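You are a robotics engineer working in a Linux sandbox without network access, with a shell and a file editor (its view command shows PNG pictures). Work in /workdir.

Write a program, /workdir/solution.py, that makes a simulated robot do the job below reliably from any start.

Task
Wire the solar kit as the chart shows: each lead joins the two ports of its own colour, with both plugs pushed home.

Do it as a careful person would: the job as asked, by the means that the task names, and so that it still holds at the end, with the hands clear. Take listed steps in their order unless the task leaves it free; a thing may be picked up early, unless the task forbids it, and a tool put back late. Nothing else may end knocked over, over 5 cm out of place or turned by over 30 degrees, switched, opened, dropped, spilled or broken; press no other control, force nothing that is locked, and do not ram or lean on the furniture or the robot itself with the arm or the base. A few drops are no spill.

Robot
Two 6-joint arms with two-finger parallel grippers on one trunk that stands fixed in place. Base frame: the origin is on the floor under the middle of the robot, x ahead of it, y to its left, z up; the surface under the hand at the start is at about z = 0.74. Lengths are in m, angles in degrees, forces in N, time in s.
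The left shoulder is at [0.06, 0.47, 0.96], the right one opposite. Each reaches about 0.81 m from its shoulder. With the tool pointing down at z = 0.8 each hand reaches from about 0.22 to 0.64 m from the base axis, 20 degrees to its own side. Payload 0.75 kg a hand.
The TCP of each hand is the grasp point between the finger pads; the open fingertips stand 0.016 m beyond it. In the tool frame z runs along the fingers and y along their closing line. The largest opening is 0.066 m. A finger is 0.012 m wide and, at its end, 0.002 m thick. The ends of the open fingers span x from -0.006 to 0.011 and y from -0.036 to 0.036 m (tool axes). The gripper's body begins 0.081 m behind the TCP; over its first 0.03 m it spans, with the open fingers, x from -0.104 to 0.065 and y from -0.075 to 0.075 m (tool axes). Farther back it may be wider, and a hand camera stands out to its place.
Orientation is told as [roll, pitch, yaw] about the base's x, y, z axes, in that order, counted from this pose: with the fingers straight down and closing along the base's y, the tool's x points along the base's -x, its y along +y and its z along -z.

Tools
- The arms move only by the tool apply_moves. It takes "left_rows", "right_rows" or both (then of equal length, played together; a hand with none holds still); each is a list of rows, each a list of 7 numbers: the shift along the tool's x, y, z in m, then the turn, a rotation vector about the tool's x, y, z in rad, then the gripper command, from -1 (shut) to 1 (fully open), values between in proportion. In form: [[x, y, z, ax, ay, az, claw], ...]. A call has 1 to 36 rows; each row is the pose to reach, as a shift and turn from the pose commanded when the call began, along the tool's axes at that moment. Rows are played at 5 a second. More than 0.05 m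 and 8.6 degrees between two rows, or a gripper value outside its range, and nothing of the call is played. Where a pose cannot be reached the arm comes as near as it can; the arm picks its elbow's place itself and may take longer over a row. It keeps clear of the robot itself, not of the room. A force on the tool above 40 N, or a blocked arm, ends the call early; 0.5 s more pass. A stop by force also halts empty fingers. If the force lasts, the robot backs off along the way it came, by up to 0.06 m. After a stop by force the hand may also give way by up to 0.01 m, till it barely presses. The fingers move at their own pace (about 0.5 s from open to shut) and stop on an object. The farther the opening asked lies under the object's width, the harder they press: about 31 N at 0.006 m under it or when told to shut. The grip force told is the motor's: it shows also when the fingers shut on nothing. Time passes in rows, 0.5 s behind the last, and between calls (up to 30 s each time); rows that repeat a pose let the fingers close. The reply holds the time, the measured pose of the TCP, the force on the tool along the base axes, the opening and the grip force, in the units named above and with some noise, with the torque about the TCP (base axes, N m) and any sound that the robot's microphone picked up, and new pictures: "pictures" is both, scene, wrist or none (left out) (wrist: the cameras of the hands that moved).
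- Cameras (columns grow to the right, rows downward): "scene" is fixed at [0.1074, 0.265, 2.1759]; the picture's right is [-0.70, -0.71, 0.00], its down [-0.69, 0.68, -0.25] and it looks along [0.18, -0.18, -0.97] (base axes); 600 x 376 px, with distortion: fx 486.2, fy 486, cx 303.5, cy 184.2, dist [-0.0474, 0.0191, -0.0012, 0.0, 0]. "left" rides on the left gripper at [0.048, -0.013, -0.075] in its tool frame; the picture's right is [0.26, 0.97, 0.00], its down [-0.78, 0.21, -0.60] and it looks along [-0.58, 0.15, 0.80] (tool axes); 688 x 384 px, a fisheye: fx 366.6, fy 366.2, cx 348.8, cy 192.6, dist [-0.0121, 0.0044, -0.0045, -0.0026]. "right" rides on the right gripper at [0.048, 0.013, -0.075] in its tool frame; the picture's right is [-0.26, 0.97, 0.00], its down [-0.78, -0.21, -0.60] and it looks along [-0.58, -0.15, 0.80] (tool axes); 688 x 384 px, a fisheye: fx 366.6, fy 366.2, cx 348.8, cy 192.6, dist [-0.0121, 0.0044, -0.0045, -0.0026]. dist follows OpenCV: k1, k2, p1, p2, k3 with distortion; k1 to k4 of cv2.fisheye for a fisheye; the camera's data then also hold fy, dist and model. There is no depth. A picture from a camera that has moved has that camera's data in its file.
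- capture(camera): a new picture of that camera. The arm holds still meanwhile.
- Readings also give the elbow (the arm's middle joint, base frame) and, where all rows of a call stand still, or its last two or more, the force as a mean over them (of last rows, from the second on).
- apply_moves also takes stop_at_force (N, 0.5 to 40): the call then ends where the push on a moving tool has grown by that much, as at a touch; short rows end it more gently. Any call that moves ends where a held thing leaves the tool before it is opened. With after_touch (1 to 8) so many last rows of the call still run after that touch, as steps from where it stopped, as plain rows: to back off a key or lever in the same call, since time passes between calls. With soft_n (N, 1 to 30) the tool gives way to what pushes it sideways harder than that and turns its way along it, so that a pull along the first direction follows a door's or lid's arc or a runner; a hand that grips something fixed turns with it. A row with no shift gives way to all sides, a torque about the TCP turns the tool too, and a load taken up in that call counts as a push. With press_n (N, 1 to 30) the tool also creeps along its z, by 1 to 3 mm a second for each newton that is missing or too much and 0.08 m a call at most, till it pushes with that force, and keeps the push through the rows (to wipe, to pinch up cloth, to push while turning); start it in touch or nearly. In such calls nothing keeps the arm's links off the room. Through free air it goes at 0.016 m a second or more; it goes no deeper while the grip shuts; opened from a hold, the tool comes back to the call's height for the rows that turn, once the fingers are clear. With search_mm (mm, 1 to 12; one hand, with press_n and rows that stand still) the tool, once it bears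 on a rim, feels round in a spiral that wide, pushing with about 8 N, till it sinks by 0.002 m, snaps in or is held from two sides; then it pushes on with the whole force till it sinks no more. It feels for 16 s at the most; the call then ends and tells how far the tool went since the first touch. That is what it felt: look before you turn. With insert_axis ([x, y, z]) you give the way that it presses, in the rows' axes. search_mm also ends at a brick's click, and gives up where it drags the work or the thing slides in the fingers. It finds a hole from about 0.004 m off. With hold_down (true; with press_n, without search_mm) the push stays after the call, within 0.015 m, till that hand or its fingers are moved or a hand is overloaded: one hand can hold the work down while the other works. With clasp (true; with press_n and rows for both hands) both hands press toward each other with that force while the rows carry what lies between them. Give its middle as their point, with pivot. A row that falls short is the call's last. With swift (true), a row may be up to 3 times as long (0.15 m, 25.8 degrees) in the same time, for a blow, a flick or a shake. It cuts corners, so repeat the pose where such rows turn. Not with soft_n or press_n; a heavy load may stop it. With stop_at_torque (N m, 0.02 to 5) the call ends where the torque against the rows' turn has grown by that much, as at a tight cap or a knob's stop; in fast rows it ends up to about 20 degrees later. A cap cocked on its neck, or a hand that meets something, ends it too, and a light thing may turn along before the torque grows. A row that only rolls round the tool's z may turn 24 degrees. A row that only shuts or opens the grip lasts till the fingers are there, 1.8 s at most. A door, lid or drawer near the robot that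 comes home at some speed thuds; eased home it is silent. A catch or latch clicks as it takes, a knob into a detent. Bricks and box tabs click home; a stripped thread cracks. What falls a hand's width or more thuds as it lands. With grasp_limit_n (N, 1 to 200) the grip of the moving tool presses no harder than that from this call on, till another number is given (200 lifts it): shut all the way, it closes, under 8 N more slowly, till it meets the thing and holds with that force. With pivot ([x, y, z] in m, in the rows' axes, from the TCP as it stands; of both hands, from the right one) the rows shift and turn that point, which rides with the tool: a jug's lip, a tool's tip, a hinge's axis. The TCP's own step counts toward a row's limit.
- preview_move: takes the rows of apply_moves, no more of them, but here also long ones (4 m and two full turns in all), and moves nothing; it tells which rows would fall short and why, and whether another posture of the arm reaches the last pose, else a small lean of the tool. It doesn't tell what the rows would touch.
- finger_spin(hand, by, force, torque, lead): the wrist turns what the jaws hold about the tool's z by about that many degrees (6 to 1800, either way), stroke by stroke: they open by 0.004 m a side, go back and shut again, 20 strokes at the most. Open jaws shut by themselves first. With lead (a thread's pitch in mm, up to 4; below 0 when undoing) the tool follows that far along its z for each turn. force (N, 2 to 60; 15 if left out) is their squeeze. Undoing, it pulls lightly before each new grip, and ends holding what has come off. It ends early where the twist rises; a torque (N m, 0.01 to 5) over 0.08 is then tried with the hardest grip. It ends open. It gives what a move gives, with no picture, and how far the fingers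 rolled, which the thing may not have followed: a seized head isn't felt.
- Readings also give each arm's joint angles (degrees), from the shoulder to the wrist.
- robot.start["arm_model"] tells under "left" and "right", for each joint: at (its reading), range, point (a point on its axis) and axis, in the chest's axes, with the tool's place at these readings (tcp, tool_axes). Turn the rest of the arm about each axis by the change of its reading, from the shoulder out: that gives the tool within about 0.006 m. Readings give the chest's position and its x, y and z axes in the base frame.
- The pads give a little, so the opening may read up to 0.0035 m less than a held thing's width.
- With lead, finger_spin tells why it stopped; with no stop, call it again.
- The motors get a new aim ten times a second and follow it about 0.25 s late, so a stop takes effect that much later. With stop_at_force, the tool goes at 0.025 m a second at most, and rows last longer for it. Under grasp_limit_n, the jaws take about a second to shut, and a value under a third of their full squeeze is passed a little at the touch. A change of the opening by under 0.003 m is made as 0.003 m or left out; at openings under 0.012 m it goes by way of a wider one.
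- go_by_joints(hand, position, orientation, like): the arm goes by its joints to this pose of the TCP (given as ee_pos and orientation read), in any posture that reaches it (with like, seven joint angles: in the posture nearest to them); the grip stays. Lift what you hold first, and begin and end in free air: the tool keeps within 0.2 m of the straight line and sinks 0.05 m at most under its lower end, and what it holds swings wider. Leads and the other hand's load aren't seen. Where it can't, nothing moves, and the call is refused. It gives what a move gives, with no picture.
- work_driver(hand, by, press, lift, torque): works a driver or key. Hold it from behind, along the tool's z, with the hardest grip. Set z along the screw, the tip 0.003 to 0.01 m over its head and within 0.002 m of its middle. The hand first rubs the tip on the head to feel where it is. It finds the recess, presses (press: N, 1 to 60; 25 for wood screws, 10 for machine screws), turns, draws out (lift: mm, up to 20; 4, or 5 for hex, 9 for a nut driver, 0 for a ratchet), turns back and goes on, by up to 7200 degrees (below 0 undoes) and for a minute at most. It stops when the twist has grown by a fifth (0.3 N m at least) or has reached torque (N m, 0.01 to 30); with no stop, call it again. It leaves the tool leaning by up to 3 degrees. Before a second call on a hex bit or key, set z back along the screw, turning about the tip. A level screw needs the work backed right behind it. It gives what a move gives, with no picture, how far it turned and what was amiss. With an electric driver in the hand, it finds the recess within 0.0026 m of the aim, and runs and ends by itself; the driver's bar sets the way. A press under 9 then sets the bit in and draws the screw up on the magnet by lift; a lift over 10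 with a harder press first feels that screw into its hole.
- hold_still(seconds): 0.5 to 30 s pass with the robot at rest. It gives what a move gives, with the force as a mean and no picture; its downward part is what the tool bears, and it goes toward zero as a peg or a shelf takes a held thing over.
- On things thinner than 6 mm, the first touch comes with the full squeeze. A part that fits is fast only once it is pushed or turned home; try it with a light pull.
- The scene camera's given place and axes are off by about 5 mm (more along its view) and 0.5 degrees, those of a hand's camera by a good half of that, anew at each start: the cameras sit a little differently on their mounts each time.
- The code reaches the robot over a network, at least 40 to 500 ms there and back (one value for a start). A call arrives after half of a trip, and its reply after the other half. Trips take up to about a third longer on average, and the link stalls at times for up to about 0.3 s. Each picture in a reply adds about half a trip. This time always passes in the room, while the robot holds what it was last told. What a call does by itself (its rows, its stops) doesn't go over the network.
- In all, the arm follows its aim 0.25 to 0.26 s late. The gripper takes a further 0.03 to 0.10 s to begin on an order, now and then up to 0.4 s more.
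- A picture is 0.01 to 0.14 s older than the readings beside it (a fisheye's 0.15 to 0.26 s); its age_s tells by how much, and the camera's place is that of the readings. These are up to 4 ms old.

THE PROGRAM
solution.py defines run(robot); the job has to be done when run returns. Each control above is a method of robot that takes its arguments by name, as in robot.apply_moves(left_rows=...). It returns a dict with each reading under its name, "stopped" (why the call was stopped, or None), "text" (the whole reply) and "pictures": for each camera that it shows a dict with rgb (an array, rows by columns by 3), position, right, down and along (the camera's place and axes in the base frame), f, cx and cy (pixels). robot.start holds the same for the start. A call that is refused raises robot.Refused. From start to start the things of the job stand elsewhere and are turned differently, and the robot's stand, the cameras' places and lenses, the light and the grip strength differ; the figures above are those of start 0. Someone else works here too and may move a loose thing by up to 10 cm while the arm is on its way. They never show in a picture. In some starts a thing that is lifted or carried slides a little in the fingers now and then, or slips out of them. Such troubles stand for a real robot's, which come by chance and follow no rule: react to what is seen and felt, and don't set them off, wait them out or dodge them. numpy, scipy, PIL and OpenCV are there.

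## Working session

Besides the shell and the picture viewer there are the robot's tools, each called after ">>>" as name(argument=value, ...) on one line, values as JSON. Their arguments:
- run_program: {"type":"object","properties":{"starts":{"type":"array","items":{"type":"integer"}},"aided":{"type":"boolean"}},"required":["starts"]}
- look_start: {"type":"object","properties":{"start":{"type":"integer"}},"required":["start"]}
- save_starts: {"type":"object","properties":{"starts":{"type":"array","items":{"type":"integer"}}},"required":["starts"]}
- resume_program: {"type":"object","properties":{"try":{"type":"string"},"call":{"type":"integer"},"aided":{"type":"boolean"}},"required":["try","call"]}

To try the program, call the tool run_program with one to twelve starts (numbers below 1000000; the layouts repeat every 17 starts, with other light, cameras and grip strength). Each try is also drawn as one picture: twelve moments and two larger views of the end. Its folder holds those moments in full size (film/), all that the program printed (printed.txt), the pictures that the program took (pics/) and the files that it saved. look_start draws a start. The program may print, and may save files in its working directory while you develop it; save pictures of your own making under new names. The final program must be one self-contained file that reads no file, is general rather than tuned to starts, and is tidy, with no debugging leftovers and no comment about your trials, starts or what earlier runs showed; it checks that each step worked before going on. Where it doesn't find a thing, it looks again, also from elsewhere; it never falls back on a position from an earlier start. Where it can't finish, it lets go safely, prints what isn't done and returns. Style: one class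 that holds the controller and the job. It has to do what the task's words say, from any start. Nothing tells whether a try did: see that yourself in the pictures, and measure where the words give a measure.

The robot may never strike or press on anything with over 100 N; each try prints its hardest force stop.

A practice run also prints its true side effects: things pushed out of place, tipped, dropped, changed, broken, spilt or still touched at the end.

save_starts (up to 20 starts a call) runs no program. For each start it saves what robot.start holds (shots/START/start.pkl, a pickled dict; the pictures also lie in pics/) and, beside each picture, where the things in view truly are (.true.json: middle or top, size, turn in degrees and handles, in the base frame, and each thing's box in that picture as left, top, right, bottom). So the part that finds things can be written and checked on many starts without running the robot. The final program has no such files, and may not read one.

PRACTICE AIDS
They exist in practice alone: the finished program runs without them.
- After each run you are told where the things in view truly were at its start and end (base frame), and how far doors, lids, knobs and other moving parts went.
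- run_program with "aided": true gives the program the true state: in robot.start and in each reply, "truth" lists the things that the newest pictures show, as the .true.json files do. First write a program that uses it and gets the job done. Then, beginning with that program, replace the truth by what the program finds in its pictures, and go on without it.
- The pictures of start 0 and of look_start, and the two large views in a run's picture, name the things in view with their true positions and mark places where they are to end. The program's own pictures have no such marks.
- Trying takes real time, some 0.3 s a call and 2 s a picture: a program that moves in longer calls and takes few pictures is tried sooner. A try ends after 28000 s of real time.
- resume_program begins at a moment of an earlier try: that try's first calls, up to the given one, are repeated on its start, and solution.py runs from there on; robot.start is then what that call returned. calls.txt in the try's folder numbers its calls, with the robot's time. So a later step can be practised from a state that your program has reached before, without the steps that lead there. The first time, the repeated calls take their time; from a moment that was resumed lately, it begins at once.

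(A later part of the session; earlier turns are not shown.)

>>> run_program(starts=[121,131,133,130,120,124], aided=true)

```text
start 121: the program ran to its end; ended at 644 s after 362 calls; force stops 0; side effects: none; picture: runs/031_start121/film.png
truly, at the start (base frame, m): yellow lead middle [0.34, 0.295, 0.744]; yellow plug middle [0.463, 0.278, 0.747], turned -108.0 degrees; yellow plug middle [0.449, 0.222, 0.747], turned -112.0 degrees; red lead middle [0.306, -0.159, 0.744]; red plug middle [0.429, -0.122, 0.747], turned -86.0 degrees; red plug middle [0.433, -0.182, 0.747], turned -86.0 degrees; white lead middle [0.348, -0.022, 0.743]; white plug middle [0.447, 0.049, 0.747], turned -67.0 degrees; white plug middle [0.461, 0.037, 0.747], turned -54.0 degrees; orange lead middle [0.305, -0.33, 0.743]; orange plug middle [0.431, -0.355, 0.747], turned -115.0 degrees; orange plug middle [0.406, -0.41, 0.747], turned -115.0 degrees; green lead middle [0.367, 0.384, 0.744]; green plug middle [0.492, 0.423, 0.747], turned -87.0 degrees; green plug middle [0.493, 0.363, 0.747], turned -89.0 degrees; blue lead middle [0.345, -0.208, 0.743]
truly, at the end (base frame, m): yellow lead middle [0.311, 0.37, 0.743]; yellow plug middle [0.431, 0.407, 0.747], turned -89.0 degrees; yellow plug middle [0.441, 0.338, 0.747], turned -90.0 degrees; red lead middle [0.313, 0.245, 0.743]; red plug middle [0.416, 0.296, 0.747], turned -82.0 degrees; red plug middle [0.451, 0.25, 0.747], turned -81.0 degrees; white lead middle [0.316, 0.117, 0.743]; white plug middle [0.449, 0.146, 0.747], turned -89.0 degrees; white plug middle [0.431, 0.088, 0.747], turned -86.0 degrees; orange lead middle [0.401, -0.088, 0.76]; orange plug middle [0.52, 0.0, 0.782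], turned -89.0 degrees; orange plug middle [0.519, -0.175, 0.782], turned -90.0 degrees; green lead middle [0.316, -0.233, 0.743]; green plug middle [0.439, -0.24, 0.747], turned -104.0 degrees; green plug middle [0.439, -0.268, 0.747], turned -99.0 degrees; blue lead middle [0.315, -0.363, 0.743]
wired 2 t 643 steps 2

start 131: the program ran to its end; ended at 634 s after 361 calls; force stops 0; side effects: none; picture: runs/031_start131/film.png
truly, at the start (base frame, m): yellow lead middle [0.346, 0.273, 0.743]; yellow plug middle [0.471, 0.289, 0.747], turned -92.0 degrees; yellow plug middle [0.469, 0.23, 0.747], turned -97.0 degrees; red lead middle [0.316, -0.057, 0.745]; red plug middle [0.436, -0.096, 0.747], turned -121.0 degrees; red plug middle [0.411, -0.147, 0.747], turned -122.0 degrees; white lead middle [0.306, 0.008, 0.743]; white plug middle [0.431, 0.041, 0.747], turned -86.0 degrees; white plug middle [0.431, -0.015, 0.747], turned -90.0 degrees; orange lead middle [0.27, -0.374, 0.743]; orange plug middle [0.389, -0.325, 0.747], turned -81.0 degrees; orange plug middle [0.398, -0.385, 0.747], turned -81.0 degrees; green lead middle [0.35, 0.388, 0.743]; green plug middle [0.478, 0.398, 0.747], turned -99.0 degrees; green plug middle [0.469, 0.339, 0.747], turned -99.0 degrees; blue lead middle [0.346, -0.213, 0.743]
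truly, at the end (base frame, m): yellow lead middle [0.318, 0.363, 0.743]; yellow plug middle [0.434, 0.407, 0.747], turned -82.0 degrees; yellow plug middle [0.446, 0.365, 0.747], turned -79.0 degrees; red lead middle [0.314, 0.247, 0.743]; red plug middle [0.435, 0.273, 0.747], turned -92.0 degrees; red plug middle [0.441, 0.227, 0.747], turned -87.0 degrees; white lead middle [0.319, 0.117, 0.743]; white plug middle [0.444, 0.151, 0.747], turned -82.0 degrees; white plug middle [0.439, 0.126, 0.747], turned -74.0 degrees; orange lead middle [0.401, -0.091, 0.76]; orange plug middle [0.519, -0.001, 0.782], turned -87.0 degrees; orange plug middle [0.519, -0.175, 0.782], turned -90.0 degrees; green lead middle [0.321, -0.233, 0.743]; green plug middle [0.436, -0.219, 0.747], turned -98.0 degrees; green plug middle [0.455, -0.265, 0.747], turned -97.0 degrees; blue lead middle [0.316, -0.365, 0.743]
wired 2 t 634 steps 2

start 133: the program ran to its end; ended at 629 s after 380 calls; force stops 1, the hardest at 40 N; side effects: none; picture: runs/031_start133/film.png
truly, at the start (base frame, m): yellow lead middle [0.328, 0.305, 0.744]; yellow plug middle [0.455, 0.305, 0.747], turned -109.0 degrees; yellow plug middle [0.443, 0.24, 0.747], turned -105.0 degrees; red lead middle [0.35, -0.115, 0.743]; red plug middle [0.475, -0.086, 0.747], turned -91.0 degrees; red plug middle [0.474, -0.146, 0.747], turned -91.0 degrees; white lead middle [0.338, 0.008, 0.743]; white plug middle [0.463, 0.038, 0.747], turned -90.0 degrees; white plug middle [0.463, -0.022, 0.747], turned -90.0 degrees; orange lead middle [0.349, -0.406, 0.743]; orange plug middle [0.476, -0.39, 0.747], turned -96.0 degrees; orange plug middle [0.47, -0.449, 0.747], turned -96.0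 degrees; green lead middle [0.348, 0.328, 0.745]; green plug middle [0.443, 0.416, 0.747], turned -64.0 degrees; green plug middle [0.47, 0.364, 0.747], turned -61.0 degrees; blue lead middle [0.279, -0.213, 0.743]
truly, at the end (base frame, m): yellow lead middle [0.311, 0.374, 0.756]; yellow plug middle [0.429, 0.393, 0.747], turned 14.0 degrees; yellow plug middle [0.441, 0.373, 0.747], turned 154.0 degrees; red lead middle [0.322, 0.24, 0.743]; red plug middle [0.45, 0.256, 0.747], turned -94.0 degrees; red plug middle [0.443, 0.21, 0.747], turned -91.0 degrees; white lead middle [0.317, 0.113, 0.743]; white plug middle [0.451, 0.129, 0.747], turned -93.0 degrees; white plug middle [0.431, 0.079, 0.747], turned -90.0 degrees; orange lead middle [0.401, -0.088, 0.761]; orange plug middle [0.519, 0.0, 0.783], turned -91.0 degrees; orange plug middle [0.519, -0.175, 0.782], turned -90.0 degrees; green lead middle [0.325, -0.243, 0.743]; green plug middle [0.45, -0.218, 0.747], turned -90.0 degrees; green plug middle [0.451, -0.264, 0.747], turned -87.0 degrees; blue lead middle [0.32, -0.375, 0.743]
wired 2 t 628 steps 2

start 130: the program ran to its end; ended at 785 s after 467 calls; force stops 0; side effects: none; picture: runs/031_start130/film.png
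truly, at the start (base frame, m): yellow lead middle [0.337, 0.234, 0.745]; yellow plug middle [0.46, 0.27, 0.747], turned -84.0 degrees; yellow plug middle [0.463, 0.21, 0.747], turned -87.0 degrees; red lead middle [0.347, -0.085, 0.744]; red plug middle [0.47, -0.122, 0.747], turned -121.0 degrees; red plug middle [0.439, -0.174, 0.747], turned -117.0 degrees; white lead middle [0.316, -0.081, 0.745]; white plug middle [0.422, -0.007, 0.747], turned -72.0 degrees; white plug middle [0.444, -0.066, 0.747], turned -68.0 degrees; orange lead middle [0.35, -0.403, 0.744]; orange plug middle [0.477, -0.398, 0.747], turned -101.0 degrees; orange plug middle [0.467, -0.457, 0.747], turned -103.0 degrees; green lead middle [0.303, 0.295, 0.745]; green plug middle [0.404, 0.374, 0.747], turned -64.0 degrees; green plug middle [0.43, 0.32, 0.747], turned -68.0 degrees; blue lead middle [0.335, -0.327, 0.744]
truly, at the end (base frame, m): yellow lead middle [0.315, 0.362, 0.743]; yellow plug middle [0.437, 0.4, 0.747], turned -90.0 degrees; yellow plug middle [0.442, 0.328, 0.747], turned -90.0 degrees; red lead middle [0.316, 0.25, 0.745]; red plug middle [0.439, 0.205, 0.747], turned 87.0 degrees; red plug middle [0.442, 0.293, 0.747], turned 93.0 degrees; white lead middle [0.329, 0.112, 0.743]; white plug middle [0.447, 0.156, 0.747], turned -89.0 degrees; white plug middle [0.46, 0.084, 0.747], turned -89.0 degrees; orange lead middle [0.4, -0.09, 0.76]; orange plug middle [0.519, -0.001, 0.782], turned -87.0 degrees; orange plug middle [0.519, -0.175, 0.782], turned -90.0 degrees; green lead middle [0.322, -0.236, 0.743]; green plug middle [0.437, -0.217, 0.747], turned -97.0 degrees; green plug middle [0.457, -0.267, 0.747], turned -95.0 degrees; blue lead middle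 [0.315, -0.36, 0.743]
wired 2 t 785 steps 2

start 120: the program ran to its end; ended at 901 s after 429 calls; force stops 0; side effects: none; picture: runs/031_start120/film.png
truly, at the start (base frame, m): yellow lead middle [0.327, 0.25, 0.743]; yellow plug middle [0.455, 0.249, 0.747], turned -104.0 degrees; yellow plug middle [0.44, 0.19, 0.747], turned -104.0 degrees; red lead middle [0.322, -0.189, 0.743]; red plug middle [0.412, -0.097, 0.747], turned -57.0 degrees; red plug middle [0.444, -0.147, 0.747], turned -57.0 degrees; white lead middle [0.362, 0.045, 0.746]; white plug middle [0.486, 0.022, 0.747], turned -113.0 degrees; white plug middle [0.463, -0.033, 0.747], turned -113.0 degrees; orange lead middle [0.294, -0.375, 0.743]; orange plug middle [0.421, -0.37, 0.747], turned -98.0 degrees; orange plug middle [0.411, -0.429, 0.747], turned -102.0 degrees; green lead middle [0.341, 0.4, 0.743]; green plug middle [0.469, 0.413, 0.747], turned -97.0 degrees; green plug middle [0.461, 0.354, 0.747], turned -97.0 degrees; blue lead middle [0.267, -0.282, 0.744]
truly, at the end (base frame, m): yellow lead middle [0.317, 0.364, 0.743]; yellow plug middle [0.441, 0.395, 0.747], turned -89.0 degrees; yellow plug middle [0.444, 0.339, 0.747], turned -88.0 degrees; red lead middle [0.313, 0.238, 0.743]; red plug middle [0.403, 0.307, 0.747], turned -75.0 degrees; red plug middle [0.459, 0.24, 0.747], turned -81.0 degrees; white lead middle [0.315, 0.124, 0.745]; white plug middle [0.441, 0.154, 0.747], turned -90.0 degrees; white plug middle [0.435, 0.088, 0.747], turned -92.0 degrees; orange lead middle [0.401, -0.088, 0.76]; orange plug middle [0.519, -0.001, 0.782], turned -88.0 degrees; orange plug middle [0.52, -0.175, 0.782], turned -90.0 degrees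; green lead middle [0.315, -0.235, 0.743]; green plug middle [0.439, -0.199, 0.747], turned -90.0 degrees; green plug middle [0.442, -0.28, 0.747], turned -97.0 degrees; blue lead middle [0.31, -0.37, 0.743]
wired 2 t 899 steps 6

start 124: the program ran to its end; ended at 730 s after 388 calls; force stops 0; side effects: none; picture: runs/031_start124/film.png
truly, at the start (base frame, m): yellow lead middle [0.297, 0.27, 0.744]; yellow plug middle [0.425, 0.283, 0.747], turned -97.0 degrees; yellow plug middle [0.416, 0.224, 0.747], turned -98.0 degrees; red lead middle [0.284, -0.059, 0.744]; red plug middle [0.421, -0.082, 0.747], turned -106.0 degrees; red plug middle [0.38, -0.124, 0.747], turned -108.0 degrees; white lead middle [0.339, -0.029, 0.743]; white plug middle [0.452, 0.028, 0.747], turned -75.0 degrees; white plug middle [0.466, -0.016, 0.747], turned -73.0 degrees; orange lead middle [0.313, -0.403, 0.743]; orange plug middle [0.429, -0.347, 0.747], turned -78.0 degrees; orange plug middle [0.442, -0.406, 0.747], turned -78.0 degrees; green lead middle [0.316, 0.352, 0.743]; green plug middle [0.414, 0.435, 0.747], turned -63.0 degrees; green plug middle [0.441, 0.381, 0.747], turned -63.0 degrees; blue lead middle [0.326, -0.294, 0.743]
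truly, at the end (base frame, m): yellow lead middle [0.32, 0.358, 0.743]; yellow plug middle [0.454, 0.383, 0.747], turned -85.0 degrees; yellow plug middle [0.431, 0.355, 0.747], turned -76.0 degrees; red lead middle [0.316, 0.245, 0.743]; red plug middle [0.441, 0.273, 0.747], turned -94.0 degrees; red plug middle [0.439, 0.201, 0.747], turned -95.0 degrees; white lead middle [0.273, 0.112, 0.745]; white plug middle [0.395, 0.154, 0.747], turned 105.0 degrees; white plug middle [0.389, 0.106, 0.747], turned 84.0 degrees; orange lead middle [0.401, -0.09, 0.76]; orange plug middle [0.519, -0.001, 0.782], turned -87.0 degrees; orange plug middle [0.52, -0.175, 0.782], turned -90.0 degrees; green lead middle [0.323, -0.238, 0.743]; green plug middle [0.442, -0.242, 0.747], turned -100.0 degrees; green plug middle [0.45, -0.264, 0.747], turned -97.0 degrees; blue lead middle [0.318, -0.366, 0.743]
wired 2 t 729 steps 2
```

```bash
cd /workdir; grep -h "close_in.*stopped" runs/031_*/log.txt | head -2 | cut -c1-250; for r in 121 131 133 130 120 124; do echo == $r; grep -v " fit \|  sweep\|  scan\|ADVANCE\|CAL" runs/031_start$r/log.txt | awk '/close_in/{c=$0; next} /set_fingers/{ if(c!=""){sub(/.*close_in /,"",c); sub(/.*F\[/,"F[",$0); print "    " c " => " $0}; c=""; next} {print}' | sed -e 's/stopped in row \([0-9]*\) ([a-z]* hand)/ROW\1/' -e 's/  */ /g' | grep -v "^Sat\|WIRED\|INSERT" | cut -c1-170 | grep -v "CARRY\|PICK"; done
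```

```text
 68   137      close_in l P[277.  52. 756.] miss[ 0.9  0.1 -2.6] F[-1.  2.  0.] op 15.7 ['stopped in row 10 (left hand): the force on the tool changed by as much as was asked']
 97   201      close_in l P[253. 413. 759.] miss[ 2.3  0.4 -2.9] F[-1.  1.  4.] op 15.7 ['stopped in row 9 (left hand): the force on the tool changed by as much as was asked']
== 121
 r P[242. 71. 758.] miss[-5. -0.7 -5.7] F[ 6. 11. -1.] op 16.3 ['ROW10: the force on the tool changed by as much as was asked'] => F[ 4. 6. -0.] op 2.2 
 l P[273. -76. 759.] miss[ 0. 0.4 -3.3] F[-6. 15. 7.] op 16.1 => F[-4. 10. 8.] op 2.6 
 l P[277. 379. 756.] miss[ 0.6 -1. -3. ] F[-0. -0. 1.] op 16.3 ['ROW10: the force on the tool changed by as much as was asked'] => F[-4. 2. 2.] op 1.9 
 l P[275. 357. 756.] miss[ 0. -0.1 -2.9] F[ 5. -2. 2.] op 16.3 ['ROW9: the force on the tool changed by as much as was asked'] => F[ 3. -1. 6.] op 2.2 
 l P[ 233. -150. 763.] miss[-3.9 -4.2 -5. ] F[-7. 14. 5.] op 16.1 ['left hand out of reach, approached as far as the arm can: row 5 (row 5: the arm would meet'] => F[-5. 
the fingers did not get the red cord alone
 l P[ 241. -137. 759.] miss[-6.5 -0.3 -3.3] F[-5. 16. 8.] op 16.3 => F[-6. 16. 9.] op 2.2 
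 r P[ 236. -290. 758.] miss[-2.6 -2.5 -5.2] F[-0. -0. -2.] op 15.6 ['ROW6: the force on the tool changed by as much as was asked'] => F[ 4. 3. -0.] op 2.4 
 r P[ 262. -184. 758.] miss[ 1.4 0.2 -4.6] F[2. 2. 3.] op 16.3 ['ROW7: the force on the tool changed by as much as was asked'] => F[ 2. 3. -0.] op 2.4 
 r P[234. 0. 761.] miss[-0.7 0.4 -5.9] F[-5. -9. 1.] op 16.3 ['ROW9: the force on the tool changed by as much as was asked'] => F[5. 8. 1.] op 0.0 
the fingers did not get the green cord alone
 r P[231. -23. 758.] miss[-4.6 1.4 -5.5] F[-2. -2. 1.] op 15.6 ['ROW8: the force on the tool changed by as much as was asked'] => F[ 0. -1. 1.] op 2.2 
 r P[ 435. -119. 761.] miss[ 1.8 -1.3 -0.9] F[-6. -7. 6.] op 25.2 => F[-5. -5. 6.] op 12.7 
332 599 push 14.5(0.7,0.5) 12.2(0.4,0.2) 9.3(-0.6,-0.3) 6.8(-0.1,-0.7) F7-0:4.8(0.1,0.0)[12]t90/1 F12-1:3.3(-0.4,-0.5)[22]t90/0 F16-2:2.0(-0.4,-0.7)[27]t89/0 F20-3:1.4(-0
 r P[457. -73. 759.] miss[ 0.5 -1.3 0.3] F[-8. -7. 5.] op 24.7 => F[-6. -7. 5.] op 12.7 
358 640 push 15.1(-0.1,-0.2) 11.9(1.8,-0.2) 8.6(0.0,0.8) 7.7(0.8,-0.0) F7-0:5.2(0.1,0.3)[19]t90/0 F12-1:2.7(-0.3,-0.6)[19]t90/0 F16-2:1.6(-0.3,-0.8)[29]t90/0 F20-4:-2.3(-
== 131
 r P[258. 196. 759.] miss[-3.6 0.2 -2.8] F[ -7. -17. 9.] op 15.8 => F[ -9. -17. 8.] op 2.2 
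 l P[226. 27. 758.] miss[-3.5 -1.7 -2.5] F[ 2. -1. 0.] op 16.6 ['ROW10: the force on the tool changed by as much as was asked'] => F[-3. 5. 3.] op 1.4 
 l P[253. 292. 756.] miss[ 3.6 -1.8 -3.5] F[-2. 1. 3.] op 16.2 ['ROW9: the force on the tool changed by as much as was asked'] => F[-2. -1. 1.] op 2.2 
 l P[245. -11. 756.] miss[-3.5 -1.2 -3.4] F[ 2. -1. -0.] op 16.6 ['ROW11: the force on the tool changed by as much as was asked'] => F[0. 1. 0.] op 2.2 
 r P[ 218. -416. 757.] miss[-1.6 1.1 -4.4] F[-2. -0. -0.] op 15.8 ['ROW7: the force on the tool changed by as much as was asked'] => F[ 4. 0. -0.] op 2.5 
 r P[ 261. -189. 757.] miss[ 0.2 1.4 -3.4] F[ 1. 0. -1.] op 15.8 ['ROW9: the force on the tool changed by as much as was asked'] => F[ 2. 3. -0.] op 2.5 
 l P[259. 410. 757.] miss[-1.1 -0.7 -3.1] F[ 4. -0. 1.] op 15.5 ['ROW8: the force on the tool changed by as much as was asked'] => F[ 1. -0. 0.] op 2.5 
 r P[230. -8. 759.] miss[-3. 2.1 -2.8] F[-1. -1. -0.] op 15.5 ['ROW11: the force on the tool changed by as much as was asked'] => F[ 3. 3. -0.] op 2.2 
 l P[236. 509. 757.] miss[-2.1 -2.3 -3.2] F[2. 2. 2.] op 15.5 ['ROW10: the force on the tool changed by as much as was asked'] => F[-1. -0. 0.] op 2.2 
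 r P[ 417. -160. 760.] miss[-0. -1.5 -1. ] F[-5. -6. 6.] op 25.2 => F[-4. -7. 7.] op 13.0 
331 590 push 16.0(-0.1,-1.0) 12.4(1.0,0.0) 9.7(1.0,-0.6) 6.8(-0.3,-1.0) F7-0:4.3(-0.4,-0.6)[13]t90/0 F12-1:2.4(-0.2,-0.7)[20]t90/0 F16-2:-0.4(-0.6,-0.8)[19]t90/0['heard: 
 r P[460. -82. 759.] miss[ 0.1 -1.4 -0.2] F[-6. -8. 5.] op 25.6 => F[-4. -4. 5.] op 13.0 
357 630 push 16.3(1.7,-0.3) 12.1(1.4,0.1) 9.9(0.6,0.6) 6.9(-0.9,-0.2) F7-0:5.4(-0.1,-0.1)[14]t89/1 F12-1:3.5(0.2,-0.8)[22]t90/0 F16-2:1.9(0.3,-1.2)[31]t90/0 F20-3:-1.1(0.
== 133
 l P[ 276. -113. 760.] miss[-2. 0.6 -3.3] F[-4. 5. 0.] op 15.9 ['ROW10: the force on the tool changed by as much as was asked'] => F[-3. 4. 0.] op 2.7 
 r P[ 276. -389. 754.] miss[ 0.1 0.2 -0.7] F[-1. -1. 11.] op 15.9 => F[-3. -3. 8.] op 2.7 
 r P[258. 175. 757.] miss[-1.2 1.2 -0.7] F[ -6. -15. 6.] op 16.5 => F[-4. -8. 3.] op 2.4 
 r P[ 225. -157. 753.] miss[-1.6 -0.3 -0.6] F[1. 2. 4.] op 16.2 => F[5. 3. 8.] op 2.7 
 l P[258. 16. 757.] miss[-1.1 0.4 -3.8] F[-1. 3. 0.] op 15.9 ['ROW8: the force on the tool changed by as much as was asked'] => F[ 4. -7. -1.] op 3.0 
 l P[270. 313. 757.] miss[ 2.1 -1.2 -3.7] F[0. 0. 0.] op 15.7 ['ROW8: the force on the tool changed by as much as was asked'] => F[-2. 1. 2.] op 2.2 
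the yellow cord is not where it was
 r P[242. -11. 757.] miss[-0.5 -0.8 -0.1] F[-4. -8. 4.] op 15.4 => F[-1. -3. 5.] op 2.7 
the yellow cord is not where it was
 l P[268. 373. 757.] miss[ 0. -1. -3.8] F[-1. 0. -1.] op 15.4 ['ROW9: the force on the tool changed by as much as was asked'] => F[-0. 2. 0.] op 2.2 
 l P[241. 488. 759.] miss[-1.5 -0.8 -3.6] F[2. 2. 4.] op 14.9 ['ROW9: the force on the tool changed by as much as was asked'] => F[1. 1. 2.] op 3.0 
 r P[ 446. -146. 759.] miss[-0.2 0.1 -0.1] F[-5. -5. 6.] op 25.7 => F[-4. -4. 5.] op 13.0 
346 585 push 15.8(-0.1,-0.3) 13.0(1.0,0.5) 9.2(-1.3,0.6) 8.4(-0.5,0.3) 6.5(1.0,0.3) F7-0:5.4(0.6,0.0)[18]t89/1 F12-1:2.7(-0.1,-0.1)[22]t89/1 F16-2:-1.7(-0.3,-0.1)[24]t89/
 r P[458. -82. 758.] miss[ 0.7 -1.7 0.9] F[-6. -4. 4.] op 25.7 => F[-5. -6. 4.] op 13.0 
376 625 push 15.2(-0.9,0.2) 12.2(0.1,-0.7) 9.1(-1.3,-0.9) 9.1(-1.2,-1.1) 9.1(0.7,-1.2) 6.9(0.1,0.0) F7-0:5.5(-0.3,0.9)[19]t89/1 F12-1:5.5(0.1,0.9)[19]t89/1 F16-2:3.2(0.2,
== 130
 l P[235. 245. 754.] miss[-2.7 -0. -1.7] F[ 1. -2. 2.] op 16.0 ['ROW12: the force on the tool changed by as much as was asked'] => F[-3. 3. 3.] op 2.3 
 l P[248. 224. 757.] miss[-0.4 0.7 -1.7] F[ 2. -2. 1.] op 16.3 ['ROW11: the force on the tool changed by as much as was asked'] => F[ 2. -2. 0.] op 2.3 
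 l P[213. 201. 760.] miss[ 0.7 -4.1 -2.2] F[-4. 2. 1.] op 16.3 ['ROW6: the force on the tool changed by as much as was asked'] => F[-1. 2. 0.] op 0.0 
the fingers did not get the purple cord alone
 l P[218. 160. 756.] miss[-1.7 0.8 -2.1] F[-4. 4. 0.] op 16.0 ['ROW8: the force on the tool changed by as much as was asked'] => F[-3. 5. 3.] op 0.0 
the fingers did not get the purple cord alone
 r P[ 261. -390. 755.] miss[ 3.3 1.2 -1.7] F[1. 0. 2.] op 16.0 ['ROW9: the force on the tool changed by as much as was asked'] => F[-0. -0. 0.] op 2.3 
 r P[ 254. -377. 755.] miss[ 2.2 1.5 -1.9] F[-1. -0. 1.] op 16.3 ['ROW8: the force on the tool changed by as much as was asked'] => F[ 4. -1. 0.] op 2.7 
 r P[ 237. -508. 754.] miss[-0.3 0.9 -1.6] F[ 2. -1. 0.] op 16.0 ['ROW10: the force on the tool changed by as much as was asked'] => F[ 1. -1. -1.] op 2.3 
 r P[230. 140. 757.] miss[-0.4 -1.6 -0.6] F[ -6. -15. 6.] op 15.6 => F[ -5. -12. 6.] op 2.3 
 r P[ 236. -124. 754.] miss[ 0.1 3.2 -2. ] F[ 2. 0. -0.] op 15.6 ['ROW9: the force on the tool changed by as much as was asked'] => F[2. 2. 0.] op 2.3 
 l P[480. 143. 757.] miss[-0.2 -0.6 -3.2] F[ 1. -0. 1.] op 16.0 ['ROW10: the force on the tool changed by as much as was asked'] => F[ 4. -4. -0.] op 2.7 
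 r P[ 233. -215. 754.] miss[-0.3 -2.3 -1.7] F[2. 3. 2.] op 15.6 ['ROW10: the force on the tool changed by as much as was asked'] => F[2. 2. 0.] op 2.3 
 l P[235. 498. 756.] miss[-2.2 -0.9 -1.6] F[-0. 0. 1.] op 15.6 ['ROW9: the force on the tool changed by as much as was asked'] => F[1. 1. 5.] op 0.0 
the fingers did not get the green cord alone
 l P[235. 514. 754.] miss[-0.8 -0.7 -2.1] F[ 0. -0. 0.] op 16.0 ['ROW11: the force on the tool changed by as much as was asked'] => F[-0. -0. 3.] op 2.3 
 r P[234. -21. 757.] miss[-0.2 1.6 -1. ] F[-4. -7. 5.] op 15.6 => F[-5. -8. 7.] op 2.3 
 r P[ 424. -128. 758.] miss[-0.9 -2.1 0.8] F[-6. -6. 5.] op 25.1 => F[-3. -0. 3.] op 12.9 
437 744 push 15.8(0.6,-0.3) 12.5(0.9,0.1) 9.5(0.9,-0.3) 7.4(0.4,-0.1) F7-0:5.8(0.2,0.4)[14]t90/1 F12-1:3.2(-0.0,0.0)[22]t90/0 F16-2:-0.3(-0.3,-0.3)[23]t90/0['heard: snap'
 r P[443. -78. 760.] miss[ 1.4 -1.2 -0.8] F[-7. -8. 5.] op 25.1 => F[-4. -4. 4.] op 12.9 
463 782 push 16.4(1.1,-0.3) 10.7(0.6,-0.2) 9.7(1.3,0.3) 8.8(0.7,0.5) 7.7(-0.6,0.4) F7-0:3.4(-1.1,0.2)[24]t89/0 F12-1:2.0(-1.0,0.2)[27]t89/0 F16-2:-0.6(-1.2,0.4)[21]t89/0[
== 120
 r P[222. 18. 754.] miss[-2.7 1.2 -1.4] F[3. 2. 7.] op 15.0 => F[ 1. -1. 7.] op 2.6 
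 l P[277. 52. 756.] miss[ 0.9 0.1 -2.6] F[-1. 2. 0.] op 15.7 ['ROW10: the force on the tool changed by as much as was asked'] => F[-3. 6. 1.] op 2.6 
 l P[253. 413. 759.] miss[ 2.3 0.4 -2.9] F[-1. 1. 4.] op 15.7 ['ROW9: the force on the tool changed by as much as was asked'] => F[-2. -1. 2.] op 2.2 
 l P[247. 282. 755.] miss[ 1.3 -3. -2.9] F[-1. 1. 1.] op 15.4 ['ROW7: the force on the tool changed by as much as was asked'] => F[-4. 1. 2.] op 2.6 
 l P[ 258. -187. 758.] miss[-3.1 0.5 -1.8] F[-8. 16. 9.] op 16.0 => F[-4. 9. 7.] op 1.9 
 r P[ 221. -345. 754.] miss[-1.2 -1. -1.8] F[-0. -1. 2.] op 15.7 ['ROW11: the force on the tool changed by as much as was asked'] => F[-1. -2. 0.] op 2.6 
 r P[ 223. -245. 754.] miss[-1.3 -1.1 -2. ] F[-2. -1. 1.] op 16.0 ['ROW10: the force on the tool changed by as much as was asked'] => F[-1. 0. 1.] op 2.6 
 r P[242. -12. 754.] miss[-2. -0. -1.7] F[ -4. -10. 8.] op 16.3 => F[-3. -8. 7.] op 2.6 
268 581 REARRANGE orange True
 r P[ 239. -145. 754.] miss[-0.2 1.8 -2. ] F[-1. -0. 1.] op 16.0 ['ROW9: the force on the tool changed by as much as was asked'] => F[1. 3. 0.] op 2.6 
 r P[ 439. -154. 771.] miss[ 3.9 -6.8 -11.4] F[-1. -2. 1.] op 25.3 ['ROW9: the force on the tool changed by as much as was asked'] => F[-1. -3. 4.] op 0.0 
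the fingers missed the orange plug
 r P[ 444. -139. 771.] miss[ 3.4 -8.9 -11.6] F[-2. -3. 3.] op 25.0 ['ROW11: the force on the tool changed by as much as was asked'] => F[1. 2. 0.] op 0.0 
the fingers missed the orange plug
334 715 REARRANGE orange True
 r P[ 247. -117. 757.] miss[-0.4 1.1 -1.4] F[-1. -3. 8.] op 15.7 => F[-2. -4. 8.] op 3.2 
 r P[ 440. -152. 759.] miss[ 0.5 -1. -0. ] F[-5. -6. 6.] op 25.6 => F[-5. -6. 5.] op 12.8 
400 849 push 15.4(-0.3,-0.4) 11.5(1.6,0.2) 10.3(0.7,0.1) 7.1(-0.8,-0.2) F7-0:5.2(-0.3,0.5)[19]t89/1 F12-1:3.2(-0.0,-0.2)[19]t89/0 F16-2:0.3(-0.3,-0.2)[23]t89/0 F20-4:-2.3
 r P[456. -88. 759.] miss[-0.2 -2.3 0.6] F[-5. -8. 4.] op 24.6 => F[-5. -6. 4.] op 13.1 
425 895 push 15.5(0.8,-0.5) 13.4(0.5,-0.1) 9.0(0.7,-0.2) 7.4(-1.0,-0.7) F7-0:4.5(-0.5,0.3)[19]t89/0 F12-1:1.1(-0.6,0.3)[23]t89/0 F16-2:-2.1(-0.6,0.1)[26]t90/0['heard: sna
== 124
 r P[257. 28. 757.] miss[-1.2 1. -3.2] F[-2. -4. 0.] op 16.2 ['ROW10: the force on the tool changed by as much as was asked'] => F[ 2. 2. -0.] op 2.7 
 l P[328. -65. 758.] miss[-1. 0.9 -2.6] F[-9. 18. 7.] op 16.5 => F[-7. 15. 6.] op 3.1 
 r P[ 244. -409. 760.] miss[-2.3 -1.1 -3. ] F[ 4. 2. -1.] op 16.2 ['ROW8: the force on the tool changed by as much as was asked'] => F[5. 2. 4.] op 0.0 
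the fingers did not get the orange cord alone
 r P[ 241. -430. 756.] miss[-1. 1.4 -3.6] F[-0. 0. -2.] op 16.2 ['ROW8: the force on the tool changed by as much as was asked'] => F[3. 0. 0.] op 2.2 
 r P[ 254. -322. 756.] miss[-1.8 2.2 -3.6] F[2. 0. 1.] op 16.2 ['ROW8: the force on the tool changed by as much as was asked'] => F[-1. 2. 0.] op 2.2 
 l P[223. 295. 755.] miss[-1.8 -0.9 -2.7] F[ 6. -3. -4.] op 15.8 ['ROW10: the force on the tool changed by as much as was asked'] => F[ 8. -4. -0.] op 2.2 
 l P[454. 149. 756.] miss[ 2.4 -1.3 -2.6] F[-3. 3. 0.] op 16.1 ['ROW7: the force on the tool changed by as much as was asked'] => F[-4. 2. -0.] op 2.5 
 l P[240. 322. 760.] miss[-1.3 1.1 -2.3] F[-3. 2. 3.] op 16.2 ['ROW11: the force on the tool changed by as much as was asked'] => F[-1. 1. 6.] op 0.0 
the fingers did not get the green cord alone
 l P[248. 300. 756.] miss[-0.6 0.9 -2.8] F[-3. 2. 0.] op 15.5 ['ROW11: the force on the tool changed by as much as was asked'] => F[ 1. -2. 0.] op 2.7 
 l P[235. 486. 756.] miss[-0.4 -0.1 -3.2] F[-2. -1. 0.] op 16.0 ['ROW10: the force on the tool changed by as much as was asked'] => F[-4. -2. 0.] op 2.2 
 r P[240. 4. 759.] miss[-3.3 2.1 -2.7] F[0. 2. 1.] op 16.1 ['ROW10: the force on the tool changed by as much as was asked'] => F[1. 2. 2.] op 1.8 
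 r P[ 447. -140. 758.] miss[-0.5 -0.7 0.7] F[-4. -6. 6.] op 24.8 => F[-4. -5. 5.] op 12.7 
359 684 push 15.3(-0.5,0.4) 12.6(1.0,-0.8) 9.6(0.6,0.4) 6.8(-0.1,0.4) F7-0:5.5(0.5,0.4)[15]t90/1 F12-1:2.9(0.3,-0.1)[20]t90/0 F16-2:1.9(0.5,-0.4)[30]t90/0 F20-3:-2.5(0.4,
 r P[450. -76. 760.] miss[ 1. -0.5 -0.7] F[-5. -6. 6.] op 25.5 => F[-5. -5. 5.] op 12.7 
384 725 push 15.6(-0.2,-0.0) 11.9(2.1,-0.7) 9.6(0.9,-0.6) 6.9(0.3,-0.5) F7-0:4.2(-0.5,0.1)[14]t90/0 F12-1:2.3(0.1,-0.2)[21]t90/0 F16-2:-1.2(0.1,-0.4)[24]t90/0['heard: sna
```

```bash
cd /workdir && ls src dev/src_030 && diff -r dev/src_030 src | head -150
```

```text
dev/src_030:
a_head.py
a_plug.py
b_robot.py
b_zjob.py
z_dev.py

src:
a_head.py
a_plug.py
b_robot.py
b_zjob.py
z_dev.py
zz_exp.py
diff -r dev/src_030/a_head.py src/a_head.py
28c28
< UPWARD_STIFFNESS = 10000.0
---
> TOUCH = 8.0
diff -r dev/src_030/b_zjob.py src/b_zjob.py
243c243
<         self.close_in(hand, raised(grasp, -0.001))
---
>         self.close_in(hand, raised(grasp, -0.0025))
350,352c350,351
<         """Bring the open fingers down along their own line, ease off the table, and shut them."""
<         for back in (0.026, 0.010, 0):
<             before = self.reading[hand + "_force"][2]
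---
>         """Bring the open fingers down along their own line, at most to a touch, and shut them."""
>         for back in (0.026, 0.009):
355,357c354,355
<         load = self.reading[hand + "_force"][2] - before
<         if load > 6:
<             self.play({hand: [raised(self.aim[hand], load / UPWARD_STIFFNESS)] * 2})
---
>         if self.move({hand: [grasp]}, pace=0.001, rest=1, stop_at_force=TOUCH):
>             self.settle(hand, 0.6)
Only in src: zz_exp.py
```

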